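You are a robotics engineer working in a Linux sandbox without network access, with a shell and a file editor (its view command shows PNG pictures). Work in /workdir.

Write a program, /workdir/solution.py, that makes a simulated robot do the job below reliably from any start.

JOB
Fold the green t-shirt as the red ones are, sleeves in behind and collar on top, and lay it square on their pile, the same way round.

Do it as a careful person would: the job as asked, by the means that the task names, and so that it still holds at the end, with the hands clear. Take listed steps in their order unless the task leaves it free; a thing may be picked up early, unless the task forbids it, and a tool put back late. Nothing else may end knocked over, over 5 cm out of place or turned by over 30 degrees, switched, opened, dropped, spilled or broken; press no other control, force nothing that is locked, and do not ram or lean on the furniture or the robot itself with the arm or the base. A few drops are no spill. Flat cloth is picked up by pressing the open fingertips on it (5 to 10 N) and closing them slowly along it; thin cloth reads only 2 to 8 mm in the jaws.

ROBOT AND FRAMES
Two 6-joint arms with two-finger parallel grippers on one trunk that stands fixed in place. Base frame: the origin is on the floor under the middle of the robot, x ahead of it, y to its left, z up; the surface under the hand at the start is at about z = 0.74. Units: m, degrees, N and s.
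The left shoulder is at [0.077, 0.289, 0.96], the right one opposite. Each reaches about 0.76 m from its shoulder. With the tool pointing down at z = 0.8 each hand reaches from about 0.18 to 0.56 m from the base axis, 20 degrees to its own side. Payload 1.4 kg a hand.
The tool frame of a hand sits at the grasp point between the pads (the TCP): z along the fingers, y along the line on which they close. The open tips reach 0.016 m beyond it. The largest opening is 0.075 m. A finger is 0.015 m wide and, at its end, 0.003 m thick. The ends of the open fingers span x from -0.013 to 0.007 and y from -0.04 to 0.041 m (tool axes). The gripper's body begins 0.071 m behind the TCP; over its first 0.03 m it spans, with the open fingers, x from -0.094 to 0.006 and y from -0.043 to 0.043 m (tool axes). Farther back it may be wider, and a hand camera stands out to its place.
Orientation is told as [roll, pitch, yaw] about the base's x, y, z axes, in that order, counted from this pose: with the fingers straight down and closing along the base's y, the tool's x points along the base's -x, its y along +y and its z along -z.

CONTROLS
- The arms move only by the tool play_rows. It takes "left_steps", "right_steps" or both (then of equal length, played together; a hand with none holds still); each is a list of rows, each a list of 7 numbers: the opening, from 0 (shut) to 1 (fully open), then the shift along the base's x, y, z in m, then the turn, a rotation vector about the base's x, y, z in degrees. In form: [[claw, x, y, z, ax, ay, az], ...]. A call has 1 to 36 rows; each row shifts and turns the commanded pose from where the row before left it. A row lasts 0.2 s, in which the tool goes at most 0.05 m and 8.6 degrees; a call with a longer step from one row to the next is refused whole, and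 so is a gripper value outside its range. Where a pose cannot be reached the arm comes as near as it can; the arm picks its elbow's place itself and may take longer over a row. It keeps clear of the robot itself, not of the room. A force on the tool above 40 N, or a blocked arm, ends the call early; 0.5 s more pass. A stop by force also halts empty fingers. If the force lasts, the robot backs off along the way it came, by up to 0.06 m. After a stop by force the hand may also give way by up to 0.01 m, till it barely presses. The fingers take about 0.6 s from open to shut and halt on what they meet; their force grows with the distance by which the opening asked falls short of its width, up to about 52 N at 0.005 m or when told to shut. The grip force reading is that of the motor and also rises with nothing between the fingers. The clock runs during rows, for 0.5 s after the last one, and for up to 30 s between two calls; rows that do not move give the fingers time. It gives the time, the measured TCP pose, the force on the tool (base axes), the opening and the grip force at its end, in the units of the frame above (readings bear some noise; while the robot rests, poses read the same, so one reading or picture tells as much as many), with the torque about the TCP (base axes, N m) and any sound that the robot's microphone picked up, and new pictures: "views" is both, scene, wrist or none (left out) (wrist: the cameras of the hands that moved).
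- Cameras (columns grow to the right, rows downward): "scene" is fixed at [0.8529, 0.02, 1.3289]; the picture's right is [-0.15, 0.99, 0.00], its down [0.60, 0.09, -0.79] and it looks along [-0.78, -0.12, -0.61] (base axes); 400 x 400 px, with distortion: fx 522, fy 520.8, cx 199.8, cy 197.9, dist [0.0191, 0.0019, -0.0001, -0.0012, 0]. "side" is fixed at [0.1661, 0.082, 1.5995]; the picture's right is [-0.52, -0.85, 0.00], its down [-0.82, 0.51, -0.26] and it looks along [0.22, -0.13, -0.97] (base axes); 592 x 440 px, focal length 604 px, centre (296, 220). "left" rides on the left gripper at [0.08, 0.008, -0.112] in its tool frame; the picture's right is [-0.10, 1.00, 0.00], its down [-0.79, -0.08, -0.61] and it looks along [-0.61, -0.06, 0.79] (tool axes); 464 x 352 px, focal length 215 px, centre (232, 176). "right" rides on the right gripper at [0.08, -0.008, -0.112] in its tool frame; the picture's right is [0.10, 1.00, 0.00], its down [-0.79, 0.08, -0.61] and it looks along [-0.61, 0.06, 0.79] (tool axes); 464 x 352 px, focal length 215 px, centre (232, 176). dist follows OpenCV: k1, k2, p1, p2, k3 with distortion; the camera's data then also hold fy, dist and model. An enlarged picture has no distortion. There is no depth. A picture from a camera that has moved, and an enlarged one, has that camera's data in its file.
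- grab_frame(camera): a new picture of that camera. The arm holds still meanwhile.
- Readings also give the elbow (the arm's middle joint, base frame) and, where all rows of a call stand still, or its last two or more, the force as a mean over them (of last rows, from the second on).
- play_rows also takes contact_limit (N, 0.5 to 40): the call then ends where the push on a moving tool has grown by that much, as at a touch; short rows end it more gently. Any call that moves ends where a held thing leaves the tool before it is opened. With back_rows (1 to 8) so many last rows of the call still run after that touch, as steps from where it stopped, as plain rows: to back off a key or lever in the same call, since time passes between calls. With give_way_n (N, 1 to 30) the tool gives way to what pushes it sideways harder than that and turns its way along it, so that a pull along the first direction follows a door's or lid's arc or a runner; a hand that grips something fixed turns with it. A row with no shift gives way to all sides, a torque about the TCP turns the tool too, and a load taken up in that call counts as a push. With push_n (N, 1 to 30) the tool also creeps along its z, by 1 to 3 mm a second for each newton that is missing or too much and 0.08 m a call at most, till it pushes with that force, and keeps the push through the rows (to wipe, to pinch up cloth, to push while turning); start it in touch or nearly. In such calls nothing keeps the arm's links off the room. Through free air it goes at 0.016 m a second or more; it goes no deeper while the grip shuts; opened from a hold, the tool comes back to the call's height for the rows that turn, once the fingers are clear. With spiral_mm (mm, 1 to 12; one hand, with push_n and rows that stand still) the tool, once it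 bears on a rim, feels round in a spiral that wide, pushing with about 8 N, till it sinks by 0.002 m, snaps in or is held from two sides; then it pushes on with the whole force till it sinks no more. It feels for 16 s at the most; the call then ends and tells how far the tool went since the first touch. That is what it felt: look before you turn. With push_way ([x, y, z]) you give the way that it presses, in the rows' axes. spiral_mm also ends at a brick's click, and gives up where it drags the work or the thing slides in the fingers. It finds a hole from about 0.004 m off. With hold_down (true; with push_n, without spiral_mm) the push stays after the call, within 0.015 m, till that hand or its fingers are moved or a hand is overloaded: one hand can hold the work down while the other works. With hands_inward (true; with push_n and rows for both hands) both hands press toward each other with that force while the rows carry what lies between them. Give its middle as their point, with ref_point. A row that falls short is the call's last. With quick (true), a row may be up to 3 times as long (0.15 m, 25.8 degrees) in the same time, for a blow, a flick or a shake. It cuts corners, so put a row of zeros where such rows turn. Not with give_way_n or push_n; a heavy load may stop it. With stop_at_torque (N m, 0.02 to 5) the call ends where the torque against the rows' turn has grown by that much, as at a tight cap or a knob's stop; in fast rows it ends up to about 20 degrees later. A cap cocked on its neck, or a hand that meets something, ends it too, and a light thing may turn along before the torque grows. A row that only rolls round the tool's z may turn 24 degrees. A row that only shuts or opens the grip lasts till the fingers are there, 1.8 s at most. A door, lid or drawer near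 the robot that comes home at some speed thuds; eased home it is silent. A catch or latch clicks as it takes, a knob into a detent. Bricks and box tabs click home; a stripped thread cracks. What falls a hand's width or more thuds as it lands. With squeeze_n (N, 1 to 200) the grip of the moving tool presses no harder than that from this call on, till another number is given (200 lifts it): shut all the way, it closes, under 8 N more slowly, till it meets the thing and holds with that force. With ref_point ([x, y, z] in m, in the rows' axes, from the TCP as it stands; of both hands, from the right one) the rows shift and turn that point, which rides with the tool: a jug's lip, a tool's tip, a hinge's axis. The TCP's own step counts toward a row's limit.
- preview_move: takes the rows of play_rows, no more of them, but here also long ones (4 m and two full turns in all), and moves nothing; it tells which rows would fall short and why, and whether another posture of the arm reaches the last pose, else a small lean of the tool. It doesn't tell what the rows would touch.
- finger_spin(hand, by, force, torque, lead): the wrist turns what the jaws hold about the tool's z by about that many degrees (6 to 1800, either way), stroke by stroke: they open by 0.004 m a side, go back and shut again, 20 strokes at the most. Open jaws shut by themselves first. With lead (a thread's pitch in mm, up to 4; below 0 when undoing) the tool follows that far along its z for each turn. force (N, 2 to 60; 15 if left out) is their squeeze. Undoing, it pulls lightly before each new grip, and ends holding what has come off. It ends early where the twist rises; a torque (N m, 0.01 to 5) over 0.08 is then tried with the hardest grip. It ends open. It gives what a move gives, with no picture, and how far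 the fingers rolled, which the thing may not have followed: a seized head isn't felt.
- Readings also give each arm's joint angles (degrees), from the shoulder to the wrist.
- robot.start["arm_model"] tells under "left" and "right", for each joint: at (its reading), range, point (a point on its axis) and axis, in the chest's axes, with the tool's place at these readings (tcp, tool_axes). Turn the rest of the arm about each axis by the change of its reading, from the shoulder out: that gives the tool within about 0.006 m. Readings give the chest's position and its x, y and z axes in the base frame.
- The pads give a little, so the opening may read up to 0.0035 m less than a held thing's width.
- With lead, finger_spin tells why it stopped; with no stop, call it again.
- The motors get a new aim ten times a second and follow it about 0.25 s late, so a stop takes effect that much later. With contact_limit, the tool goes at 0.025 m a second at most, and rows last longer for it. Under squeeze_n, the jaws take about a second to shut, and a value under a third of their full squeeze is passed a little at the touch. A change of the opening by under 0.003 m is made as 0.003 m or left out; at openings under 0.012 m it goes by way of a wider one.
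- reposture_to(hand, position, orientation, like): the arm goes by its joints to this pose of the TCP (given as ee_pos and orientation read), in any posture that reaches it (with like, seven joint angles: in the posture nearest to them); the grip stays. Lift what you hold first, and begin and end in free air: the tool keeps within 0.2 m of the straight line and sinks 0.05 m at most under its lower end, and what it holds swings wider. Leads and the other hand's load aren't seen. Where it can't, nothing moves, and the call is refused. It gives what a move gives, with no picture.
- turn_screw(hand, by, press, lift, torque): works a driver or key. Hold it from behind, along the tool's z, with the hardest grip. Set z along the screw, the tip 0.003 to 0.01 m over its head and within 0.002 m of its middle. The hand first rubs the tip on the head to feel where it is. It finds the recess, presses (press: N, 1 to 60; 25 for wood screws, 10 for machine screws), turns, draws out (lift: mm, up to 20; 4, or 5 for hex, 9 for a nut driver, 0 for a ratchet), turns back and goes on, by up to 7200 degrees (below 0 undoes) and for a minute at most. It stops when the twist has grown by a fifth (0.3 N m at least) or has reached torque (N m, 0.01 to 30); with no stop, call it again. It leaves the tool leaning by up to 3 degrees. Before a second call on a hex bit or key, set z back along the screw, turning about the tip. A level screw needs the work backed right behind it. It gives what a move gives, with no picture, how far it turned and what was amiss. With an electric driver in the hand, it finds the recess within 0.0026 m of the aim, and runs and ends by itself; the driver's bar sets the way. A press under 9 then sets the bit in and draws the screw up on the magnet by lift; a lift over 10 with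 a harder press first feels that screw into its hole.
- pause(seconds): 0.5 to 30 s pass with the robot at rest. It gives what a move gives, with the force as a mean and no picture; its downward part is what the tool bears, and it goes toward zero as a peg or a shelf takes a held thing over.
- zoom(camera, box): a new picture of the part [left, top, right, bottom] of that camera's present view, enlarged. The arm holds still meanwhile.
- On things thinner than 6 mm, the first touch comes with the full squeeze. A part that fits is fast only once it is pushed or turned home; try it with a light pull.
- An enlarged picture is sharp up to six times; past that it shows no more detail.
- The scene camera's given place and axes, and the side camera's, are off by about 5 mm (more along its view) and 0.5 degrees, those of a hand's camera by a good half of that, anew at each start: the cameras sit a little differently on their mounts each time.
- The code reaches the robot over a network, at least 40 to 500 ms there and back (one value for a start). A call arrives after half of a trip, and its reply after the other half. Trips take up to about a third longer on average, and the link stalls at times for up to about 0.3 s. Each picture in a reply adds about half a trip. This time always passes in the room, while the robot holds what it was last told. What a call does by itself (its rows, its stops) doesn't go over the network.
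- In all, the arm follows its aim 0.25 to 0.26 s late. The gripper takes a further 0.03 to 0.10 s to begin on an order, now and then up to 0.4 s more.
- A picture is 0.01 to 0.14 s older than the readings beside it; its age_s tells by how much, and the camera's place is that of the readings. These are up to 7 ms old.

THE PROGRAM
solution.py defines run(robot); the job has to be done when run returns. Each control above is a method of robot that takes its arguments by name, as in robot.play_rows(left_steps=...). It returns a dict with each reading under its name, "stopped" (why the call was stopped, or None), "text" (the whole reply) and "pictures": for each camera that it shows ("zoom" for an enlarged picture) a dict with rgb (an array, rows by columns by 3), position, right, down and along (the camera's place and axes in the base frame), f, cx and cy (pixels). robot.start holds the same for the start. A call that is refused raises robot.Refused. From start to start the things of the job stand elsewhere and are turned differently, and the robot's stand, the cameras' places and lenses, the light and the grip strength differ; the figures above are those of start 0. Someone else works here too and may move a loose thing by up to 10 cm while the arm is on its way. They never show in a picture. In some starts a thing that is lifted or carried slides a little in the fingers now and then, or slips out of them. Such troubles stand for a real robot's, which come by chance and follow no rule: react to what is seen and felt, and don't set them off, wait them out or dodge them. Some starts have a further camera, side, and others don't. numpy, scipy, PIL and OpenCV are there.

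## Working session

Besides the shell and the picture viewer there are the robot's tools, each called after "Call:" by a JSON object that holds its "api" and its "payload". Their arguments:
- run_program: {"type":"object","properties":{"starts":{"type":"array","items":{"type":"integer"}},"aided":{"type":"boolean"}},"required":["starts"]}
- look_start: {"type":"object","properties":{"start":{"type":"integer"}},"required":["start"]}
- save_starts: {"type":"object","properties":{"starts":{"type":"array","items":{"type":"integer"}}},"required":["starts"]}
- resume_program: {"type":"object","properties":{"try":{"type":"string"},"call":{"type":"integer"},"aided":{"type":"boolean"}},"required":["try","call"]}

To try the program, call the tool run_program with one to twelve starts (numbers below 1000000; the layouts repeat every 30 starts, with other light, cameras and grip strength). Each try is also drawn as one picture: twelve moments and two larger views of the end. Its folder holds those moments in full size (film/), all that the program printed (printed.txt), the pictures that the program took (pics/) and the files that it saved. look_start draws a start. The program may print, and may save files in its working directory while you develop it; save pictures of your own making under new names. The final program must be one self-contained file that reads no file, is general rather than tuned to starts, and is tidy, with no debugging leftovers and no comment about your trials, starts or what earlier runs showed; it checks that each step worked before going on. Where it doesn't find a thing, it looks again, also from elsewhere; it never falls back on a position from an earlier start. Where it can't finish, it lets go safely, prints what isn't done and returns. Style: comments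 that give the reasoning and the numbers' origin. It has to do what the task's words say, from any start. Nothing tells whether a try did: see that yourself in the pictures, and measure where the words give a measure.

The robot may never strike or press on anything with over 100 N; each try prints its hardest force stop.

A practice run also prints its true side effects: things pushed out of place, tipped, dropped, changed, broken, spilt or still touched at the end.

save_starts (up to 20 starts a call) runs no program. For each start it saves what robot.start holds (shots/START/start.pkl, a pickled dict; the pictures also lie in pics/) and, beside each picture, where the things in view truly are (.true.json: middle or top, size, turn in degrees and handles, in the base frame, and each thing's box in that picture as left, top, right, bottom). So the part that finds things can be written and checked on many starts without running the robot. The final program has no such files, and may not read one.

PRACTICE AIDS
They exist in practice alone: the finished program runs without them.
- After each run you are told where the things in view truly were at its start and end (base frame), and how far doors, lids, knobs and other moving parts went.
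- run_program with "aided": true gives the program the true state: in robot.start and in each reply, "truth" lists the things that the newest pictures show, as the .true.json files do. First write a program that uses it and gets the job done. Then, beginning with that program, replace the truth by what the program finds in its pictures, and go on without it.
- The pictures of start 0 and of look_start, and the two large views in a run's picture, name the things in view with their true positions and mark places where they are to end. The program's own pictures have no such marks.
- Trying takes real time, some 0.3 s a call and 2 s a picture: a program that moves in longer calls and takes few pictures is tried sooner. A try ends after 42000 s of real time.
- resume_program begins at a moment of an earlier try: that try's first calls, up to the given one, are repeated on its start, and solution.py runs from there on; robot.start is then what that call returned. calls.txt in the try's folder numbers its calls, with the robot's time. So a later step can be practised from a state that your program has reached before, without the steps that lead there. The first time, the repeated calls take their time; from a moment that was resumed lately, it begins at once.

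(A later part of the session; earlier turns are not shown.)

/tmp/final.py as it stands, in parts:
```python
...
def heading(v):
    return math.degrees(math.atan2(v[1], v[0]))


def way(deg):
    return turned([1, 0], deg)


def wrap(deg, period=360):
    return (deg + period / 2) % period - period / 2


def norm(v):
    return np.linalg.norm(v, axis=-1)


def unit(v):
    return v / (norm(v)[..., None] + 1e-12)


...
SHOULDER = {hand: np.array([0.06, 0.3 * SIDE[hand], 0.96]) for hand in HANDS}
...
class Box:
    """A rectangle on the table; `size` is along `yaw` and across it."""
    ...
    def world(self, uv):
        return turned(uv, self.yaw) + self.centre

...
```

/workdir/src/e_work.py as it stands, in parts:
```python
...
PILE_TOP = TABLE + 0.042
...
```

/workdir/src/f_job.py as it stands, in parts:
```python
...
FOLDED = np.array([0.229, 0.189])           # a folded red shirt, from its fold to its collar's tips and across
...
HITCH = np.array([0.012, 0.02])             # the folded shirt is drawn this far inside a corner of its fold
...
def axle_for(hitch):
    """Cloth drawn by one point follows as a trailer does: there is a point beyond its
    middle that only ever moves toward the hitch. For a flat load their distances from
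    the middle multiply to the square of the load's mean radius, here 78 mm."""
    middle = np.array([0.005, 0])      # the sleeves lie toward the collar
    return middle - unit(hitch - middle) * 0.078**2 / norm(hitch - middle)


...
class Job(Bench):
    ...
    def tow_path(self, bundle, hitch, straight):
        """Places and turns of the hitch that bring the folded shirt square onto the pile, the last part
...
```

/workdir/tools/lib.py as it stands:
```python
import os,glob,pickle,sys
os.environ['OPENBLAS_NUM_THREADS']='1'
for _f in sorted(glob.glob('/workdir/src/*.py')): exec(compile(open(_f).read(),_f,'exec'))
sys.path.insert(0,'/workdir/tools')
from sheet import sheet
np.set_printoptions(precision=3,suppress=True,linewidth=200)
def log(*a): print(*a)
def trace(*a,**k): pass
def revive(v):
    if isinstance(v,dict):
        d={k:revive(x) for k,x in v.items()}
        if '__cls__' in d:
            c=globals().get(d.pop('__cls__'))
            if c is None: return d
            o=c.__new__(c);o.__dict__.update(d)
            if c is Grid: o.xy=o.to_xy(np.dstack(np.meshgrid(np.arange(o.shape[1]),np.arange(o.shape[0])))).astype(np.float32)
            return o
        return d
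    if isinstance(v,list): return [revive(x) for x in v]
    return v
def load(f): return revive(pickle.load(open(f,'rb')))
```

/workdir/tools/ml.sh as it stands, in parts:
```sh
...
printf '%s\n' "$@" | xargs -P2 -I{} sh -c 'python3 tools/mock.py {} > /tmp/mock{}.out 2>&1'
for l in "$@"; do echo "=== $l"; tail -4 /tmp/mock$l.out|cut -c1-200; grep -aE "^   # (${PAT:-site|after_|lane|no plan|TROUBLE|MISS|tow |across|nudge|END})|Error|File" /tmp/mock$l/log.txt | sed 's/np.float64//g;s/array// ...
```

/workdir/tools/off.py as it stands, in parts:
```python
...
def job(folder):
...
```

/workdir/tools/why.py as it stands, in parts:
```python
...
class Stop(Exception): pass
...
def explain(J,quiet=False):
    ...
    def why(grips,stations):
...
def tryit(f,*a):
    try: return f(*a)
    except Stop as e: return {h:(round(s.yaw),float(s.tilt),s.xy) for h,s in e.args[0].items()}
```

View /workdir/v/a.png

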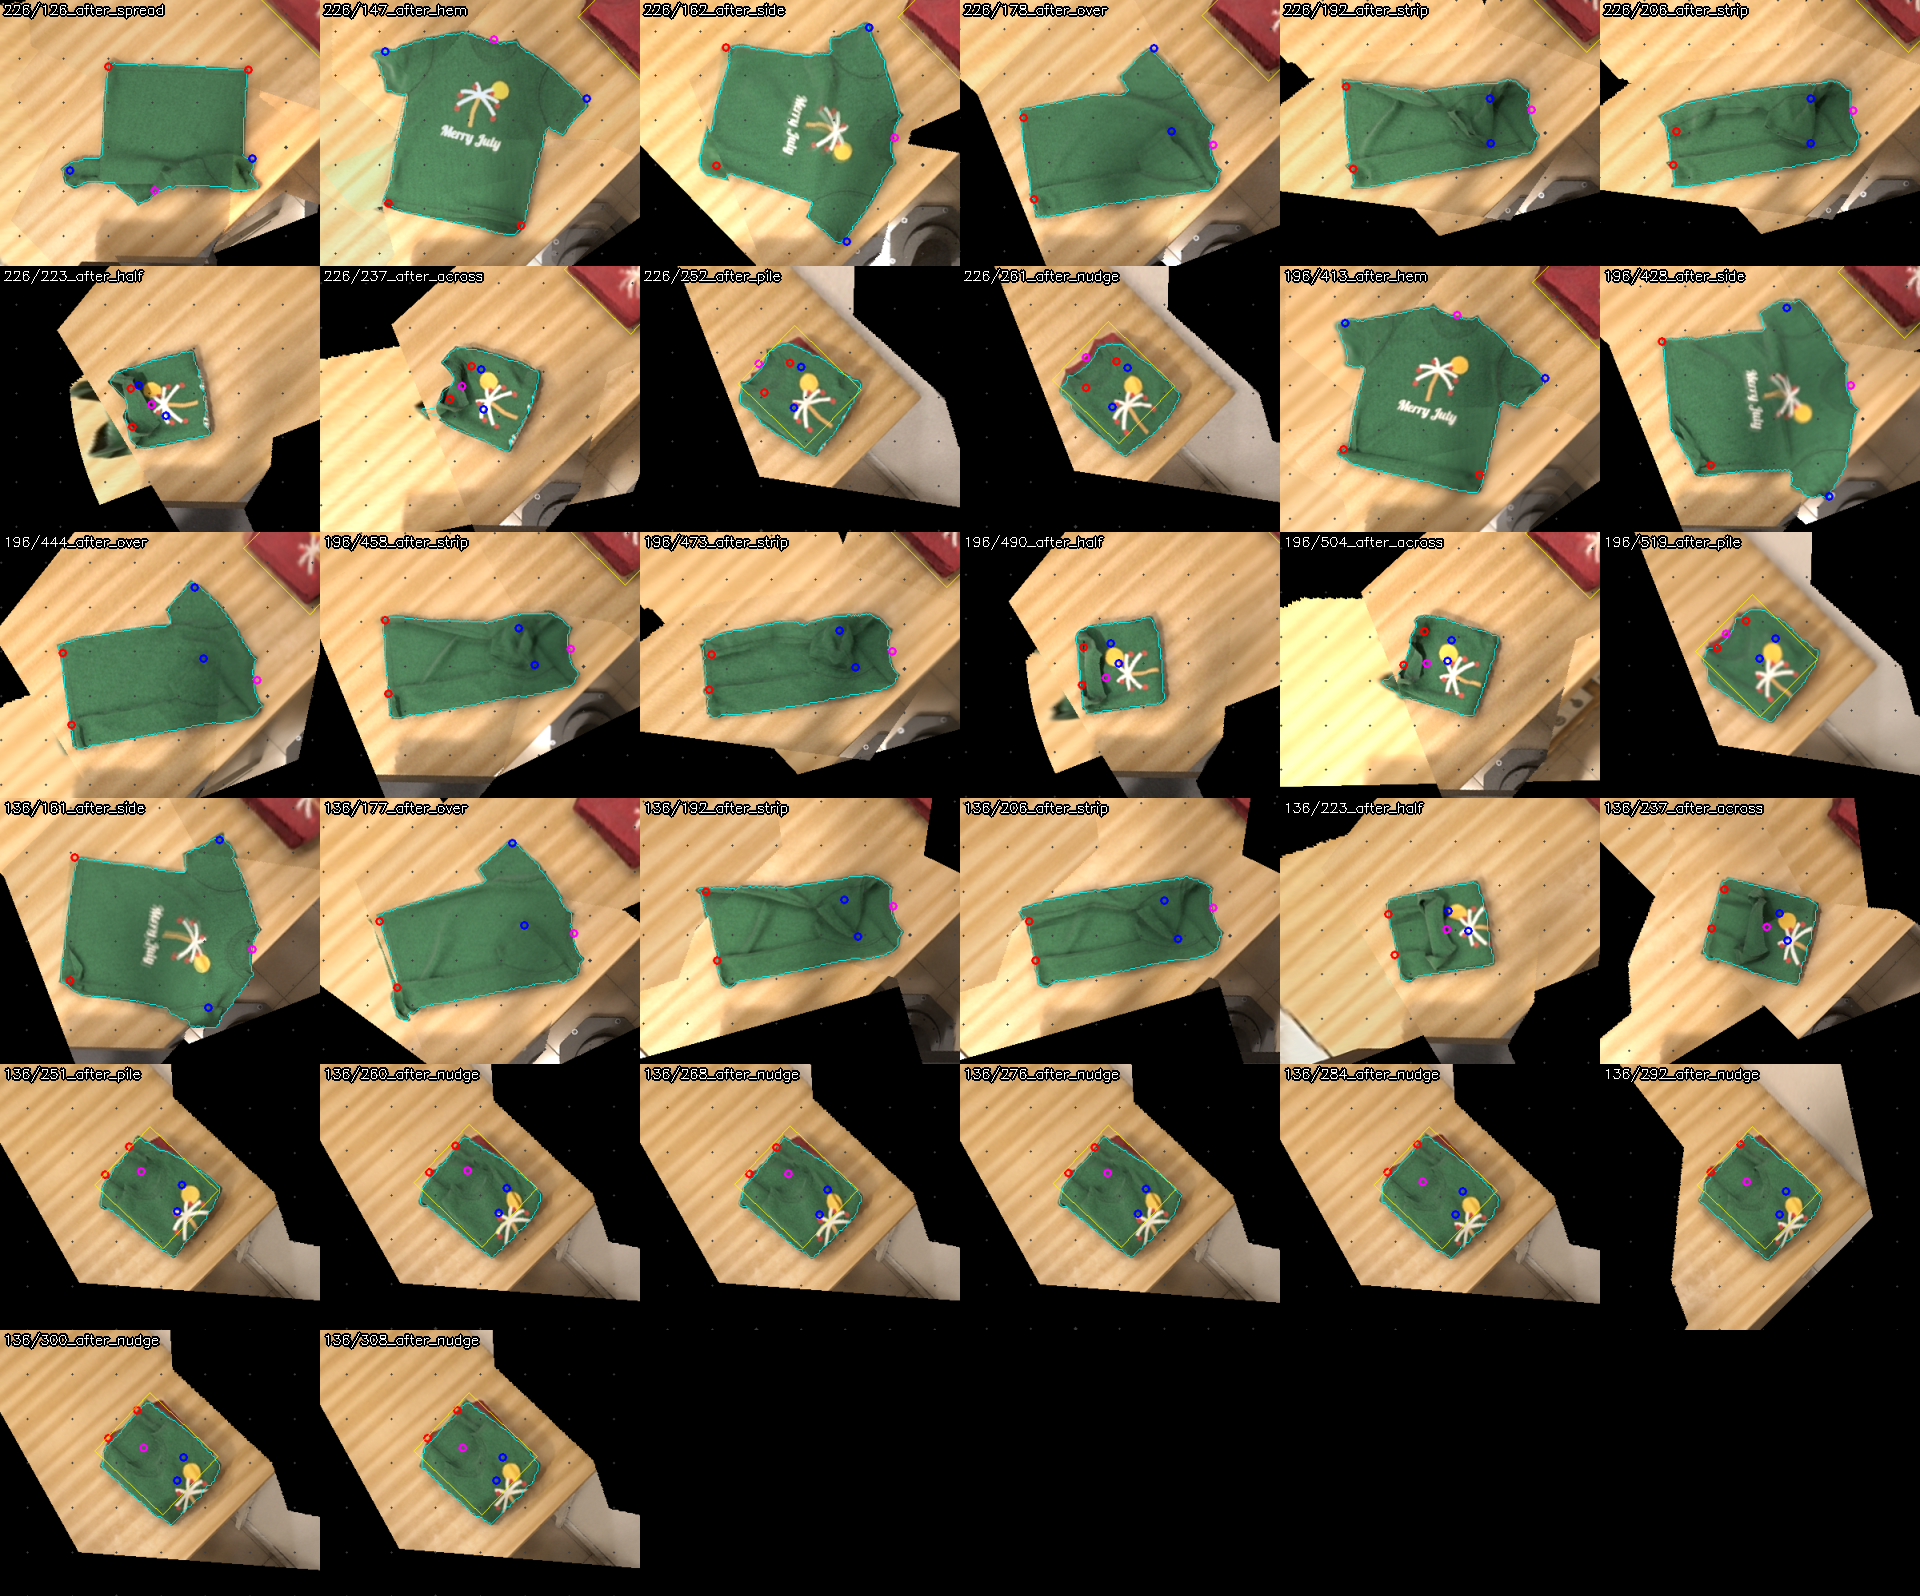

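```bash
cd /workdir; for r in 030_start226 029_start196 028_start136 027_start46 027_start76 027_start106 028_start166 027_start85; do echo == $r; grep -aE "# (tow|across|lies|fault|nudge|pile|box|after_pile|after_nudge)|   R " runs/$r/log.txt | sed 's/np.float64//g;s/array//g' | cut -c1-220 | head -32; done
```

```text
== 030_start226
   R top [0.736, -0.086] -44.0
   R low [0.74, -0.076] -46.0
   # box [0.407 0.238] -83.6 [0.413 0.187] out 0.039 in 0.018 creases 12.4
   # box [0.405 0.238] -79.7 [0.418 0.182] out 0.007 in 0.015 creases 9.0
   # box [0.381 0.369] 103.0 [0.18  0.188] out 0.015 in 0.012 creases 8.2
   # pile {'centre': ([ 0.724, -0.085]), 'yaw': 45.83031463623047, 'size': ([0.208, 0.182])}
   # tow [86, 79, 72, 66, 60, 55] 55 23 0.75
   # tow [86, 79, 72, 66, 60, 55] 60 26 0.75
   # tow [86, 79, 72, 66, 60, 55] 66 28 0.75
   # tow [86, 79, 72, 66, 60, 55] 72 30 0.75
   # tow [86, 79, 72, 66, 60, 55] 79 33 0.75
   # tow [86, 79, 72, 66, 60, 55] 86 36 0.75
   # across [ 0.013 -0.185] -28
   # box [0.445 0.227] 70.7 [0.193 0.186] out 0.03 in 0.014 creases 13.0
   # pile {'centre': ([ 0.724, -0.086]), 'yaw': 45.8303337097168, 'size': ([0.208, 0.182])}
   # tow [117, 110, 103, 95, 86, 75] 75 41 0.75
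   # tow [117, 110, 103, 95, 86, 75] 86 47 0.75
   # tow [117, 110, 103, 95, 86, 75] 95 51 0.75
   # tow [117, 110, 103, 95, 86, 75] 103 55 0.75
   # pile {'centre': ([ 0.724, -0.086]), 'yaw': 45.8303337097168, 'size': ([0.208, 0.182])}
   # after_pile 1 0.0416
   # box [ 0.703 -0.085] 56.1 [0.217 0.193] out 0.011 in 0.018 creases 0.1
   # lies [-0.008  0.016] 10.2 [0.23  0.193] askew 0.04 out 0.004 fill 0.94 chest [-0.034 -0.007] creases 0.1
   # fault isn't square on the pile
   # nudge [-0.103 -0.076] [-0.025 -0.008] expect [-0.019  0.016] 2.5
   # pile {'centre': ([ 0.724, -0.086]), 'yaw': 45.8303337097168, 'size': ([0.208, 0.182])}
   # after_nudge 1 0.0406
   # box [ 0.693 -0.102] 46.1 [0.216 0.192] out 0.007 in 0.019 creases 0.0
   # lies [-0.028  0.011] 0.3 [0.225 0.192] askew 0.037 out 0.004 fill 0.94 chest [-0.033 -0.008] creases 0.0
   # fault isn't square on the pile
   R top [0.74, -0.086] -44.0
   R low [0.744, -0.075] -46.0
== 029_start196
   R top [0.736, -0.086] -44.0
   R low [0.74, -0.076] -46.0
   # box [0.412 0.236] -83.9 [0.414 0.188] out 0.026 in 0.016 creases 6.7
   # box [0.411 0.241] -81.2 [0.418 0.184] out 0.009 in 0.016 creases 9.1
   # box [0.395 0.353] 97.6 [0.184 0.192] out 0.003 in 0.009 creases 13.4
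   # pile {'centre': ([ 0.723, -0.085]), 'yaw': 45.00002670288086, 'size': ([0.208, 0.18 ])}
   # tow [87, 79, 71, 64, 59, 52] 52 24 0.75
   # tow [87, 79, 71, 64, 59, 52] 59 26 0.75
   # tow [87, 79, 71, 64, 59, 52] 64 29 0.75
   # tow [87, 79, 71, 64, 59, 52] 71 32 0.75
   # tow [87, 79, 71, 64, 59, 52] 79 35 0.75
   # tow [87, 79, 71, 64, 59, 52] 87 39 0.75
   # across [ 0.004 -0.16 ] -24
   # box [0.437 0.227] 72.0 [0.187 0.192] out 0.031 in 0.007 creases 13.8
   # pile {'centre': ([ 0.723, -0.086]), 'yaw': 45.0000114440918, 'size': ([0.206, 0.18 ])}
   # tow [111, 105, 98, 89, 80, 70] 70 39 0.75
   # tow [111, 105, 98, 89, 80, 70] 80 45 0.75
   # tow [111, 105, 98, 89, 80, 70] 89 49 0.75
   # pile {'centre': ([ 0.723, -0.086]), 'yaw': 45.0000114440918, 'size': ([0.206, 0.18 ])}
   # after_pile 1 0.0406
   # box [ 0.706 -0.097] 52.6 [0.199 0.201] out 0.014 in 0.014 creases 0.0
   # lies [-0.014  0.006] 7.6 [0.211 0.201] askew 0.041 out 0.005 fill 0.96 chest [-0.036 -0.007] creases 0.0
   # fault isn't square on the pile
   R top [0.739, -0.085] -45.0
   R low [0.744, -0.076] -48.0
== 028_start136
   R top [0.736, -0.086] -44.0
   R low [0.74, -0.076] -46.0
   # box [0.419 0.239] -82.1 [0.408 0.189] out 0.021 in 0.014 creases 4.8
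   # box [0.416 0.241] -79.6 [0.415 0.185] out 0.012 in 0.018 creases 4.4
   # box [0.397 0.334] 101.0 [0.211 0.186] out 0.003 in 0.006 creases 14.3
   # pile {'centre': ([ 0.722, -0.091]), 'yaw': 45.855106353759766, 'size': ([0.211, 0.181])}
   # tow [79, 72, 66, 59, 52, 45] 45 23 0.75
   # tow [79, 72, 66, 59, 52, 45] 52 26 0.75
   # tow [79, 72, 66, 59, 52, 45] 59 29 0.75
   # tow [79, 72, 66, 59, 52, 45] 66 39 0.75
   # tow [79, 72, 66, 59, 52, 45] 72 41 0.75
   # tow [79, 72, 66, 59, 52, 45] 79 44 0.75
   # across [ 0.033 -0.17 ] -21
   # box [0.472 0.204] 73.8 [0.223 0.19 ] out 0.003 in 0.007 creases 24.7
   # pile {'centre': ([ 0.722, -0.089]), 'yaw': 46.6846809387207, 'size': ([0.21 , 0.181])}
   # tow [106, 98, 91, 84, 78, 66] 66 45 0.75
   R top [0.738, -0.087] -45.0
   # pile {'centre': ([ 0.722, -0.089]), 'yaw': 46.6846809387207, 'size': ([0.21 , 0.181])}
   # after_pile
   # box [ 0.704 -0.095] 56.2 [0.225 0.188] out 0.004 in 0.011 creases 0.3
   # lies [-0.014  0.009] 9.5 [0.229 0.188] askew 0.036 out 0.004 fill 0.99 chest [-0.073 -0.014] creases 0.1
   # fault isn't square on the pile
   # nudge [-0.102 -0.074] [-0.016 -0.004] expect [-0.021  0.01 ] 4.5
   # pile {'centre': ([ 0.722, -0.089]), 'yaw': 46.6846809387207, 'size': ([0.21 , 0.181])}
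   # after_nudge
   # box [ 0.696 -0.102] 51.8 [0.227 0.185] out 0.005 in 0.009 creases 0.0
   # lies [-0.025  0.01 ] 5.1 [0.229 0.185] askew 0.038 out 0.005 fill 1.0 chest [-0.077 -0.013] creases 0.0
   # fault isn't square on the pile
   # pile {'centre': ([ 0.722, -0.089]), 'yaw': 46.6846809387207, 'size': ([0.21 , 0.181])}
   # after_nudge
   # box [ 0.696 -0.1  ] 52.0 [0.226 0.184] out 0.006 in 0.009 creases 0.1
   # lies [-0.024  0.011] 5.3 [0.229 0.184] askew 0.037 out 0.006 fill 1.0 chest [-0.078 -0.014] creases 0.1
== 027_start46
   R top [0.736, -0.086] -44.0
   R low [0.74, -0.076] -46.0
   # box [0.407 0.253] -84.8 [0.407 0.207] out 0.019 in 0.022 creases 14.6
   # box [0.403 0.348] 99.2 [0.204 0.215] out 0.02 in 0.018 creases 23.8
   # pile {'centre': ([ 0.722, -0.09 ]), 'yaw': 46.68468475341797, 'size': ([0.208, 0.179])}
   # tow [61, 56, 51, 46, 40, 36] 36 17 0.74
   # tow [61, 56, 51, 46, 40, 36] 40 20 0.75
   # tow [61, 56, 51, 46, 40, 36] 46 22 0.75
   # tow [61, 56, 51, 46, 40, 36] 51 30 0.75
   # tow [61, 56, 51, 46, 40, 36] 56 32 0.75
   # tow [61, 56, 51, 46, 40, 36] 61 35 0.75
   # across [ 0.016 -0.187] -28
== 027_start76
   R top [0.736, -0.086] -44.0
   R low [0.74, -0.076] -46.0
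   # box [0.411 0.243] -85.1 [0.407 0.2  ] out 0.022 in 0.02 creases 6.1
   # box [0.408 0.244] -83.5 [0.409 0.193] out 0.018 in 0.015 creases 5.5
   # box [0.404 0.345] 99.4 [0.204 0.211] out 0.007 in 0.02 creases 18.4
   # pile {'centre': ([ 0.722, -0.09 ]), 'yaw': 45.00001525878906, 'size': ([0.206, 0.179])}
   # tow [67, 61, 55, 50, 44, 39] 39 19 0.74
   # tow [67, 61, 55, 50, 44, 39] 44 22 0.75
   # tow [67, 61, 55, 50, 44, 39] 50 23 0.75
   # tow [67, 61, 55, 50, 44, 39] 55 32 0.75
   # tow [67, 61, 55, 50, 44, 39] 61 35 0.75
   # tow [67, 61, 55, 50, 44, 39] 67 37 0.75
   # across [ 0.017 -0.185] -28
   # box [0.479 0.203] 64.5 [0.204 0.219] out 0.008 in 0.014 creases 15.8
   # pile {'centre': ([ 0.723, -0.091]), 'yaw': 45.97103500366211, 'size': ([0.206, 0.18 ])}
   # tow [98, 91, 83, 77, 69, 59] 59 40 0.74
   # pile {'centre': ([ 0.723, -0.091]), 'yaw': 45.97103500366211, 'size': ([0.206, 0.18 ])}
   # after_pile
   # box [ 0.706 -0.098] 50.4 [0.208 0.21 ] out 0.005 in 0.015 creases 6.2
   # lies [-0.015  0.007] 4.5 [0.209 0.21 ] askew 0.038 out 0.005 fill 0.99 chest [-0.051 -0.006] creases 6.0
   # fault isn't square on the pile
   # pile {'centre': ([ 0.723, -0.091]), 'yaw': 45.97103500366211, 'size': ([0.206, 0.18 ])}
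   # after_pile
   # box [ 0.706 -0.099] 50.1 [0.209 0.209] out 0.005 in 0.016 creases 5.8
   # lies [-0.016  0.007] 4.1 [0.211 0.209] askew 0.037 out 0.005 fill 0.99 chest [-0.051 -0.003] creases 5.7
   # fault isn't square on the pile
== 027_start106
   R top [0.736, -0.086] -44.0
   R low [0.74, -0.076] -46.0
   # box [0.414 0.242] -82.1 [0.413 0.198] out 0.028 in 0.014 creases 11.7
   # box [0.413 0.245] -80.9 [0.418 0.196] out 0.012 in 0.014 creases 11.2
   # box [0.398 0.348] 99.9 [0.204 0.205] out 0.005 in 0.011 creases 14.7
   # pile {'centre': ([ 0.729, -0.084]), 'yaw': 46.33222579956055, 'size': ([0.211, 0.184])}
   # tow [72, 66, 60, 54, 49, 43] 43 20 0.75
   # tow [72, 66, 60, 54, 49, 43] 49 22 0.75
   # tow [72, 66, 60, 54, 49, 43] 54 25 0.75
   # tow [72, 66, 60, 54, 49, 43] 60 28 0.75
   # tow [72, 66, 60, 54, 49, 43] 66 37 0.75
   # tow [72, 66, 60, 54, 49, 43] 72 39 0.75
   # across [ 0.025 -0.188] -26
   # box [0.474 0.199] 70.1 [0.205 0.202] out 0.005 in 0.009 creases 13.3
   # pile {'centre': ([ 0.729, -0.084]), 'yaw': 45.00004196166992, 'size': ([0.21 , 0.183])}
   # tow [108, 101, 93, 87, 81, 69] 69 45 0.75
   R top [0.737, -0.086] -44.0
   # pile {'centre': ([ 0.729, -0.084]), 'yaw': 45.00004196166992, 'size': ([0.21 , 0.183])}
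   # after_pile
   # box [ 0.721 -0.092] 48.2 [0.212 0.209] out 0.004 in 0.013 creases 0.0
   # lies [-0.01  0.  ] 3.2 [0.213 0.209] askew 0.028 out 0.004 fill 0.99 chest [-0.051 -0.012] creases 0.0
   # fault isn't square on the pile
== 028_start166
   R top [0.736, -0.086] -44.0
   R low [0.74, -0.076] -46.0
   # box [0.395 0.246] -80.6 [0.386 0.179] out 0.02 in 0.016 creases 14.1
   # box [0.398 0.244] -80.7 [0.408 0.184] out 0.012 in 0.017 creases 9.1
   # box [0.385 0.355] 102.9 [0.196 0.202] out 0.011 in 0.011 creases 13.4
   # pile {'centre': ([ 0.726, -0.085]), 'yaw': 45.97103500366211, 'size': ([0.208, 0.181])}
   # tow [71, 65, 58, 52, 47, 42] 42 20 0.75
   # tow [71, 65, 58, 52, 47, 42] 47 23 0.75
   # tow [71, 65, 58, 52, 47, 42] 52 24 0.75
   # tow [71, 65, 58, 52, 47, 42] 58 27 0.75
   # tow [71, 65, 58, 52, 47, 42] 65 35 0.75
   # tow [71, 65, 58, 52, 47, 42] 71 39 0.75
   # across [ 0.037 -0.203] -28
== 027_start85
   R top [0.807, -0.156] -44.0
   R low [0.811, -0.147] -46.0
   # box [0.425 0.228] -82.3 [0.375 0.197] out 0.027 in 0.016 creases 10.7
   # box [0.422 0.232] -79.6 [0.382 0.191] out 0.02 in 0.017 creases 7.8
   # box [0.424 0.231] -80.1 [0.38  0.193] out 0.012 in 0.017 creases 6.4
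   # box [0.422 0.231] -80.6 [0.382 0.193] out 0.014 in 0.016 creases 5.9
```

```bash
cd /workdir; grep -an "" runs/030_start226/log.txt | sed -n '/after_across/,/after_nudge/p' | cut -c1-260 | head -70; python3 tools/tops.py v/a.png 4 480 'runs/030_start226/tr_2[2-6]*after*' 'runs/029_start196/tr_49*after*' 'runs/029_start196/tr_5*after*'
```

```text
368:   # after_across 2 0.0371
369:   # box [0.445 0.227] 70.7 [0.193 0.186] out 0.03 in 0.014 creases 13.0
370:238 [241.1|2905] play_rows r9:[ 0.564 -0.19   1.198] F[-1.9, -0.1, -1.7] w0.0302
371:239 [0.0|2906] grab_frame
372:240 [0.0|2906] grab_frame
373:   # pile {'centre': array([ 0.724, -0.086]), 'yaw': 45.8303337097168, 'size': array([0.208, 0.182])}
374:   # tow [117, 110, 103, 95, 86, 75] 75 41 0.75
375:   # tow [117, 110, 103, 95, 86, 75] 86 47 0.75
376:   # tow [117, 110, 103, 95, 86, 75] 95 51 0.75
377:   # tow [117, 110, 103, 95, 86, 75] 103 55 0.75
378:241 [244.6|2913] play_rows l11:[0.245 0.456 1.038] F[0.1, 0.6, 1.2] w0.0302 r11:[0.473 0.128 0.848] F[-3.3, -4.1, -0.6] w0.0454
379:242 [0.0|2914] grab_frame
380:243 [0.0|2914] grab_frame
381:   # hover {'right': (array([ 0.006, -0.004]), np.float64(0.06647767241930702))} {'right': array([ 0.002, -0.001, -0.002])}
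382:244 [248.5|3000] play_rows r15:[0.474 0.138 0.768] F[-5.4, -8.0, 9.1] w0.0084
383:   T {'own_corners': [[0.441, 0.306, 0.745], [0.514, 0.255, 0.752], [0.417, 0.231, 0.749], [0.508, 0.234, 0.761]], 'neck': [0.501, 0.332, 0.742], 'top_z': 0.776}
384:   # pinched {'right': (array([0.485, 0.134, 0.751]), array([0.487, 0.123]), -4, 37.0, 0.0084)}
385:245 [256.3|3224] play_rows r36:[ 0.742 -0.082  0.849] F[16.3, 4.9, -2.6] w0.0073
386:   T {'own_corners': [[0.708, 0.095, 0.749], [0.782, 0.049, 0.766], [0.689, 0.026, 0.764], [0.777, 0.036, 0.796]], 'neck': [0.766, 0.116, 0.742], 'top_z': 0.851}
387:246 [258.1|3273] play_rows r6:[ 0.722 -0.205  0.821] F[-10.4, -0.6, 0.5] w0.0073
388:   T {'own_corners': [[0.71, -0.007, 0.788], [0.778, -0.066, 0.794], [0.676, -0.073, 0.789], [0.768, -0.09, 0.802]], 'neck': [0.776, 0.006, 0.783], 'top_z': 0.827}
389:247 [0.0|3278] grab_frame
390:   T {'own_corners': [[0.71, -0.007, 0.788], [0.778, -0.066, 0.794], [0.676, -0.073, 0.789], [0.768, -0.09, 0.802]], 'neck': [0.776, 0.006, 0.783], 'top_z': 0.827}
391:248 [0.0|3283] grab_frame
392:249 [260.5|3326] play_rows r7:[ 0.715 -0.225  0.922] F[16.0, 1.3, 1.3] w0.0454
393:   T {'own_corners': [[0.71, -0.007, 0.788], [0.778, -0.065, 0.794], [0.676, -0.073, 0.789], [0.768, -0.09, 0.802]], 'neck': [0.776, 0.006, 0.783], 'top_z': 0.816}
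394:250 [262.1|3329] play_rows r5:[ 0.565 -0.187  1.203] F[2.2, 0.3, 2.8] w0.0305
395:251 [0.0|3330] grab_frame
396:252 [0.0|3331] grab_frame
397:   # pile {'centre': array([ 0.724, -0.086]), 'yaw': 45.8303337097168, 'size': array([0.208, 0.182])}
398:   # after_pile 1 0.0416
399:   # box [ 0.703 -0.085] 56.1 [0.217 0.193] out 0.011 in 0.018 creases 0.1
400:   # lies [-0.008  0.016] 10.2 [0.23  0.193] askew 0.04 out 0.004 fill 0.94 chest [-0.034 -0.007] creases 0.1
401:   # fault isn't square on the pile
402:   # nudge [-0.103 -0.076] [-0.025 -0.008] expect [-0.019  0.016] 2.5
403:253 [264.5|3336] play_rows r6:[ 0.699 -0.209  0.886] F[0.7, -0.3, 0.5] w0.0454
404:254 [0.0|3337] grab_frame
405:255 [0.0|3337] grab_frame
406:   # hover {'right': (array([ 0.012, -0.002]), np.float64(0.04719366781210077))} {'right': array([ 0.003, -0.001,  0.004])}
407:256 [268.4|3399] play_rows r15:[ 0.701 -0.2    0.807] F[0.4, 1.6, 7.3] w0.0067
408:   T {'own_corners': [[0.71, -0.009, 0.788], [0.777, -0.069, 0.794], [0.676, -0.074, 0.789], [0.767, -0.095, 0.802]], 'neck': [0.777, 0.001, 0.783], 'top_z': 0.815}
409:   # pinched {'right': (array([ 0.71 , -0.198,  0.788]), array([ 0.713, -0.208]), -4, 42.0, 0.0067)}
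410:257 [271.2|3452] play_rows r11:[ 0.679 -0.217  0.814] F[11.6, 2.7, 0.0] w0.0062
411:   T {'own_corners': [[0.713, -0.024, 0.788], [0.771, -0.093, 0.794], [0.669, -0.084, 0.789], [0.756, -0.118, 0.802]], 'neck': [0.78, -0.025, 0.783], 'top_z': 0.815}
412:258 [273.3|3479] play_rows r7:[ 0.662 -0.223  0.918] F[14.9, 1.0, 2.3] w0.0451
413:   T {'own_corners': [[0.713, -0.024, 0.788], [0.771, -0.092, 0.793], [0.669, -0.084, 0.789], [0.757, -0.117, 0.802]], 'neck': [0.78, -0.024, 0.783], 'top_z': 0.816}
414:259 [275.1|3481] play_rows r6:[ 0.569 -0.188  1.201] F[-0.1, 0.1, -0.3] w0.0302
415:260 [0.0|3482] grab_frame
416:261 [0.0|3483] grab_frame
417:   # pile {'centre': array([ 0.724, -0.086]), 'yaw': 45.8303337097168, 'size': array([0.208, 0.182])}
418:   # after_nudge 1 0.0406
```

```bash
cd /workdir; cat > /tmp/t.py <<'E'
exec(open('/workdir/tools/why.py').read())
def sim(places,yaw0,line,rod=0.088):
    axle=places[0]-rod*way(yaw0+line)
    for a,b in zip(places,places[1:]):
        for t in np.linspace(0,1,12)[1:]:
            p=a+(b-a)*t;axle=p-rod*unit(p-axle)
    return heading(places[-1]-axle)-line
for f,c,y,sz,pc,py in [('030_start226',[0.445,0.227],70.7,[.193,.186],[0.724,-0.086],45.8),('029_start196',[0.437,0.227],72,[.187,.192],[0.723,-0.086],45)]:
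    J=explain(job('runs/'+f));J.pile=Box(pc,py,(.208,.182));J.rig.block=J.pile,PILE_TOP
    b=Box(c,y,sz);tips=FOLDED[0]-sz[0];b=Box(b.world([tips/2,0]),y,b.size+[tips,0]);hitch=HITCH-b.size/2;line=heading(hitch-axle_for(hitch))
    for s in (0.2,0.17,0.14,0.11,0.08,0.04):
        pl,tu,ef,st=J.tow_path(b,hitch,s);print(s,round(ef),round(st),'sim yaw err',[round(wrap(sim(pl,y,line,r)-py),1) for r in (.088,.12,.167)],norm(pl-SHOULDER['right'][:2]).round(2), 'turns',tu.round())
    print(tryit(J.onto_pile,b))
E
python3 /tmp/t.py; sed -n 1,237p src/c_rig.py | grep -n "def reach" -A32
```

```text
0.2 124 66 sim yaw err [10.8, 15.2, 20.8] [0.6  0.62 0.65 0.68 0.7  0.73 0.75 0.75 0.75 0.75 0.75 0.75 0.75 0.75 0.74 0.72 0.71 0.71 0.7  0.69] turns [  0.  18.  35.  51.  61.  68.  71.  73.  71.  66.  56.  41.  16. -27. -27. -27. -27. -27. -27. -27.]
0.17 118 65 sim yaw err [8.9, 13.8, 20.1] [0.6  0.62 0.65 0.67 0.7  0.72 0.75 0.75 0.75 0.75 0.75 0.75 0.75 0.75 0.74 0.73 0.72 0.71 0.7  0.69] turns [  0.  17.  34.  48.  58.  63.  66.  68.  67.  63.  56.  45.  27.  -3. -27. -27. -27. -27. -27. -27.]
0.14 110 56 sim yaw err [6.7, 12.6, 19.6] [0.6  0.61 0.63 0.66 0.68 0.71 0.73 0.75 0.75 0.75 0.75 0.75 0.75 0.75 0.75 0.74 0.73 0.71 0.7  0.69] turns [  0.  14.  28.  42.  53.  61.  67.  70.  71.  66.  58.  44.  26.  -0. -24. -27. -27. -27. -27. -27.]
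0.11 101 52 sim yaw err [6.5, 12.6, 19.8] [0.6  0.61 0.63 0.65 0.68 0.7  0.72 0.75 0.75 0.75 0.75 0.75 0.75 0.75 0.75 0.74 0.73 0.71 0.7  0.69] turns [  0.  13.  27.  40.  50.  57.  62.  65.  66.  63.  57.  47.  32.  13. -10. -26. -27. -27. -27. -27.]
0.08 93 47 sim yaw err [5.9, 12.4, 19.8] [0.6  0.61 0.63 0.65 0.67 0.69 0.71 0.73 0.75 0.75 0.75 0.75 0.75 0.75 0.75 0.75 0.73 0.71 0.7  0.69] turns [  0.  13.  25.  37.  46.  53.  58.  60.  61.  59.  55.  47.  36.  22.   3. -16. -26. -27. -27. -27.]
0.04 83 42 sim yaw err [4.2, 11.6, 19.7] [0.6  0.61 0.63 0.64 0.66 0.68 0.7  0.72 0.74 0.75 0.75 0.75 0.75 0.75 0.75 0.74 0.72 0.7  0.69] turns [  0.  13.  25.  35.  43.  49.  52.  54.  54.  53.  48.  42.  32.  19.   4. -11. -22. -27. -27.]
   fail right [0.486 0.123] depth 0.186 spots 1 ..........X........ 
   fail right [0.486 0.123] depth 0.186 spots 1 ...........X........ 
   fail right [0.486 0.123] depth 0.186 spots 1 ...........X........ 
{'right': (-4, 37.0, array([0.486, 0.123]))}
0.2 122 66 sim yaw err [10.2, 14.5, 20.3] [0.6  0.62 0.65 0.67 0.7  0.72 0.75 0.75 0.75 0.75 0.75 0.75 0.75 0.75 0.74 0.73 0.72 0.71 0.7  0.7  0.69] turns [  0.  17.  33.  48.  58.  64.  67.  70.  69.  66.  59.  47.  29.  -1. -30. -30. -30. -30. -30. -30. -30.]
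0.17 116 64 sim yaw err [8.2, 13.2, 19.5] [0.6  0.62 0.65 0.67 0.7  0.72 0.75 0.75 0.75 0.75 0.75 0.75 0.75 0.75 0.74 0.73 0.72 0.71 0.7  0.69] turns [  0.  17.  34.  47.  56.  61.  64.  65.  64.  60.  53.  42.  24.  -6. -30. -30. -30. -30. -30. -30.]
0.14 108 55 sim yaw err [6.1, 12.0, 19.1] [0.6  0.61 0.63 0.66 0.68 0.71 0.73 0.75 0.75 0.75 0.75 0.75 0.75 0.75 0.75 0.74 0.73 0.71 0.7  0.69] turns [  0.  14.  28.  41.  52.  59.  64.  67.  67.  63.  54.  41.  23.  -3. -26. -30. -30. -30. -30. -30.]
0.11 99 51 sim yaw err [6.1, 12.1, 19.3] [0.6  0.61 0.63 0.65 0.68 0.7  0.72 0.75 0.75 0.75 0.75 0.75 0.75 0.75 0.75 0.74 0.72 0.71 0.7  0.69] turns [  0.  13.  26.  39.  48.  55.  60.  62.  63.  60.  54.  43.  29.  10. -13. -28. -30. -30. -30. -30.]
0.08 91 46 sim yaw err [5.4, 11.8, 19.3] [0.6  0.61 0.63 0.65 0.67 0.69 0.71 0.73 0.75 0.75 0.75 0.75 0.75 0.75 0.75 0.75 0.73 0.71 0.7  0.69] turns [  0.  13.  25.  36.  45.  51.  55.  57.  58.  56.  52.  44.  33.  19.   0. -18. -28. -30. -30. -30.]
0.04 81 41 sim yaw err [3.6, 11.0, 19.2] [0.6  0.61 0.63 0.64 0.66 0.68 0.7  0.72 0.74 0.75 0.75 0.75 0.75 0.75 0.75 0.74 0.72 0.7  0.69] turns [  0.  12.  24.  34.  41.  46.  50.  51.  51.  49.  45.  38.  29.  16.   1. -13. -24. -30. -30.]
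   fail right [0.484 0.126] depth 0.178 spots 1 ..........X........ 
   fail right [0.484 0.126] depth 0.178 spots 1 ...........X........ 
   fail right [0.484 0.126] depth 0.178 spots 1 ...........X........ 
{'right': (-3, 37.0, array([0.484, 0.126]))}
91:    def reach(self, hand, p, yaw, lean=(0, 0)):
92-        """A posture for carrying, or None. `yaw` and `lean` are kept as far as the arm allows:
93-        far off the tips have to swing outward, and close to the robot inward. High up, where the
94-        hands move fast, the elbow stays bent if it can: a straight one makes friction read as force."""
95-        bends = (46, 0) if p[2] > TABLE + 0.2 else (0,)
96-        q = self.solve(hand, p, stance(yaw, lean), bends[0])
97-        if q is not None:
98-            return q
99-        out = heading(p - SHOULDER[hand])
100-        twist = np.clip(yaw - out, -WRIST_TURN, WRIST_TURN)
101-        for less, share, bend, most in itertools.product((0, 25), (1, 0.6, 0) if any(lean) else (0,), bends, (110, -30)):
102-            yaw, swing = out + twist - less * np.sign(twist), way(out) * np.sign(most)
103-            q = self.least_tilt(hand, p, lambda tilt: stance(yaw, np.multiply(lean, share) + tilt * swing), 0, abs(most), bend)[1]
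104-            if q is not None:
105-                return q
106-        return None
107-
108-    def calibrate(self, views):
109-        """Returns the number of features that bear the calibration out."""
110-        count = self.calibration.fit(views)
111-        self.shift = {hand: self.calibration.shift(hand) for hand in HANDS}
112-        return count
113-
114-    def view(self, camera):
115-        """A hand may go on moving for a second after its motors read at rest, and a picture
116-        is older than the place given with it. So it counts once the next shows the same."""
117-        picture = self.robot.grab_frame(camera=camera)["pictures"][camera]
118-        for _ in range(10 * (camera in HANDS)):
119-            before, picture = picture, self.robot.grab_frame(camera=camera)["pictures"][camera]
120-            if stir(before["rgb"], picture["rgb"]) < 0.5:
121-                break
122-            trace("moving", camera, stir(before["rgb"], picture["rgb"]))
123-        view = self.calibration.place(View(camera, picture, self.posture(camera) if camera in HANDS else None))
```

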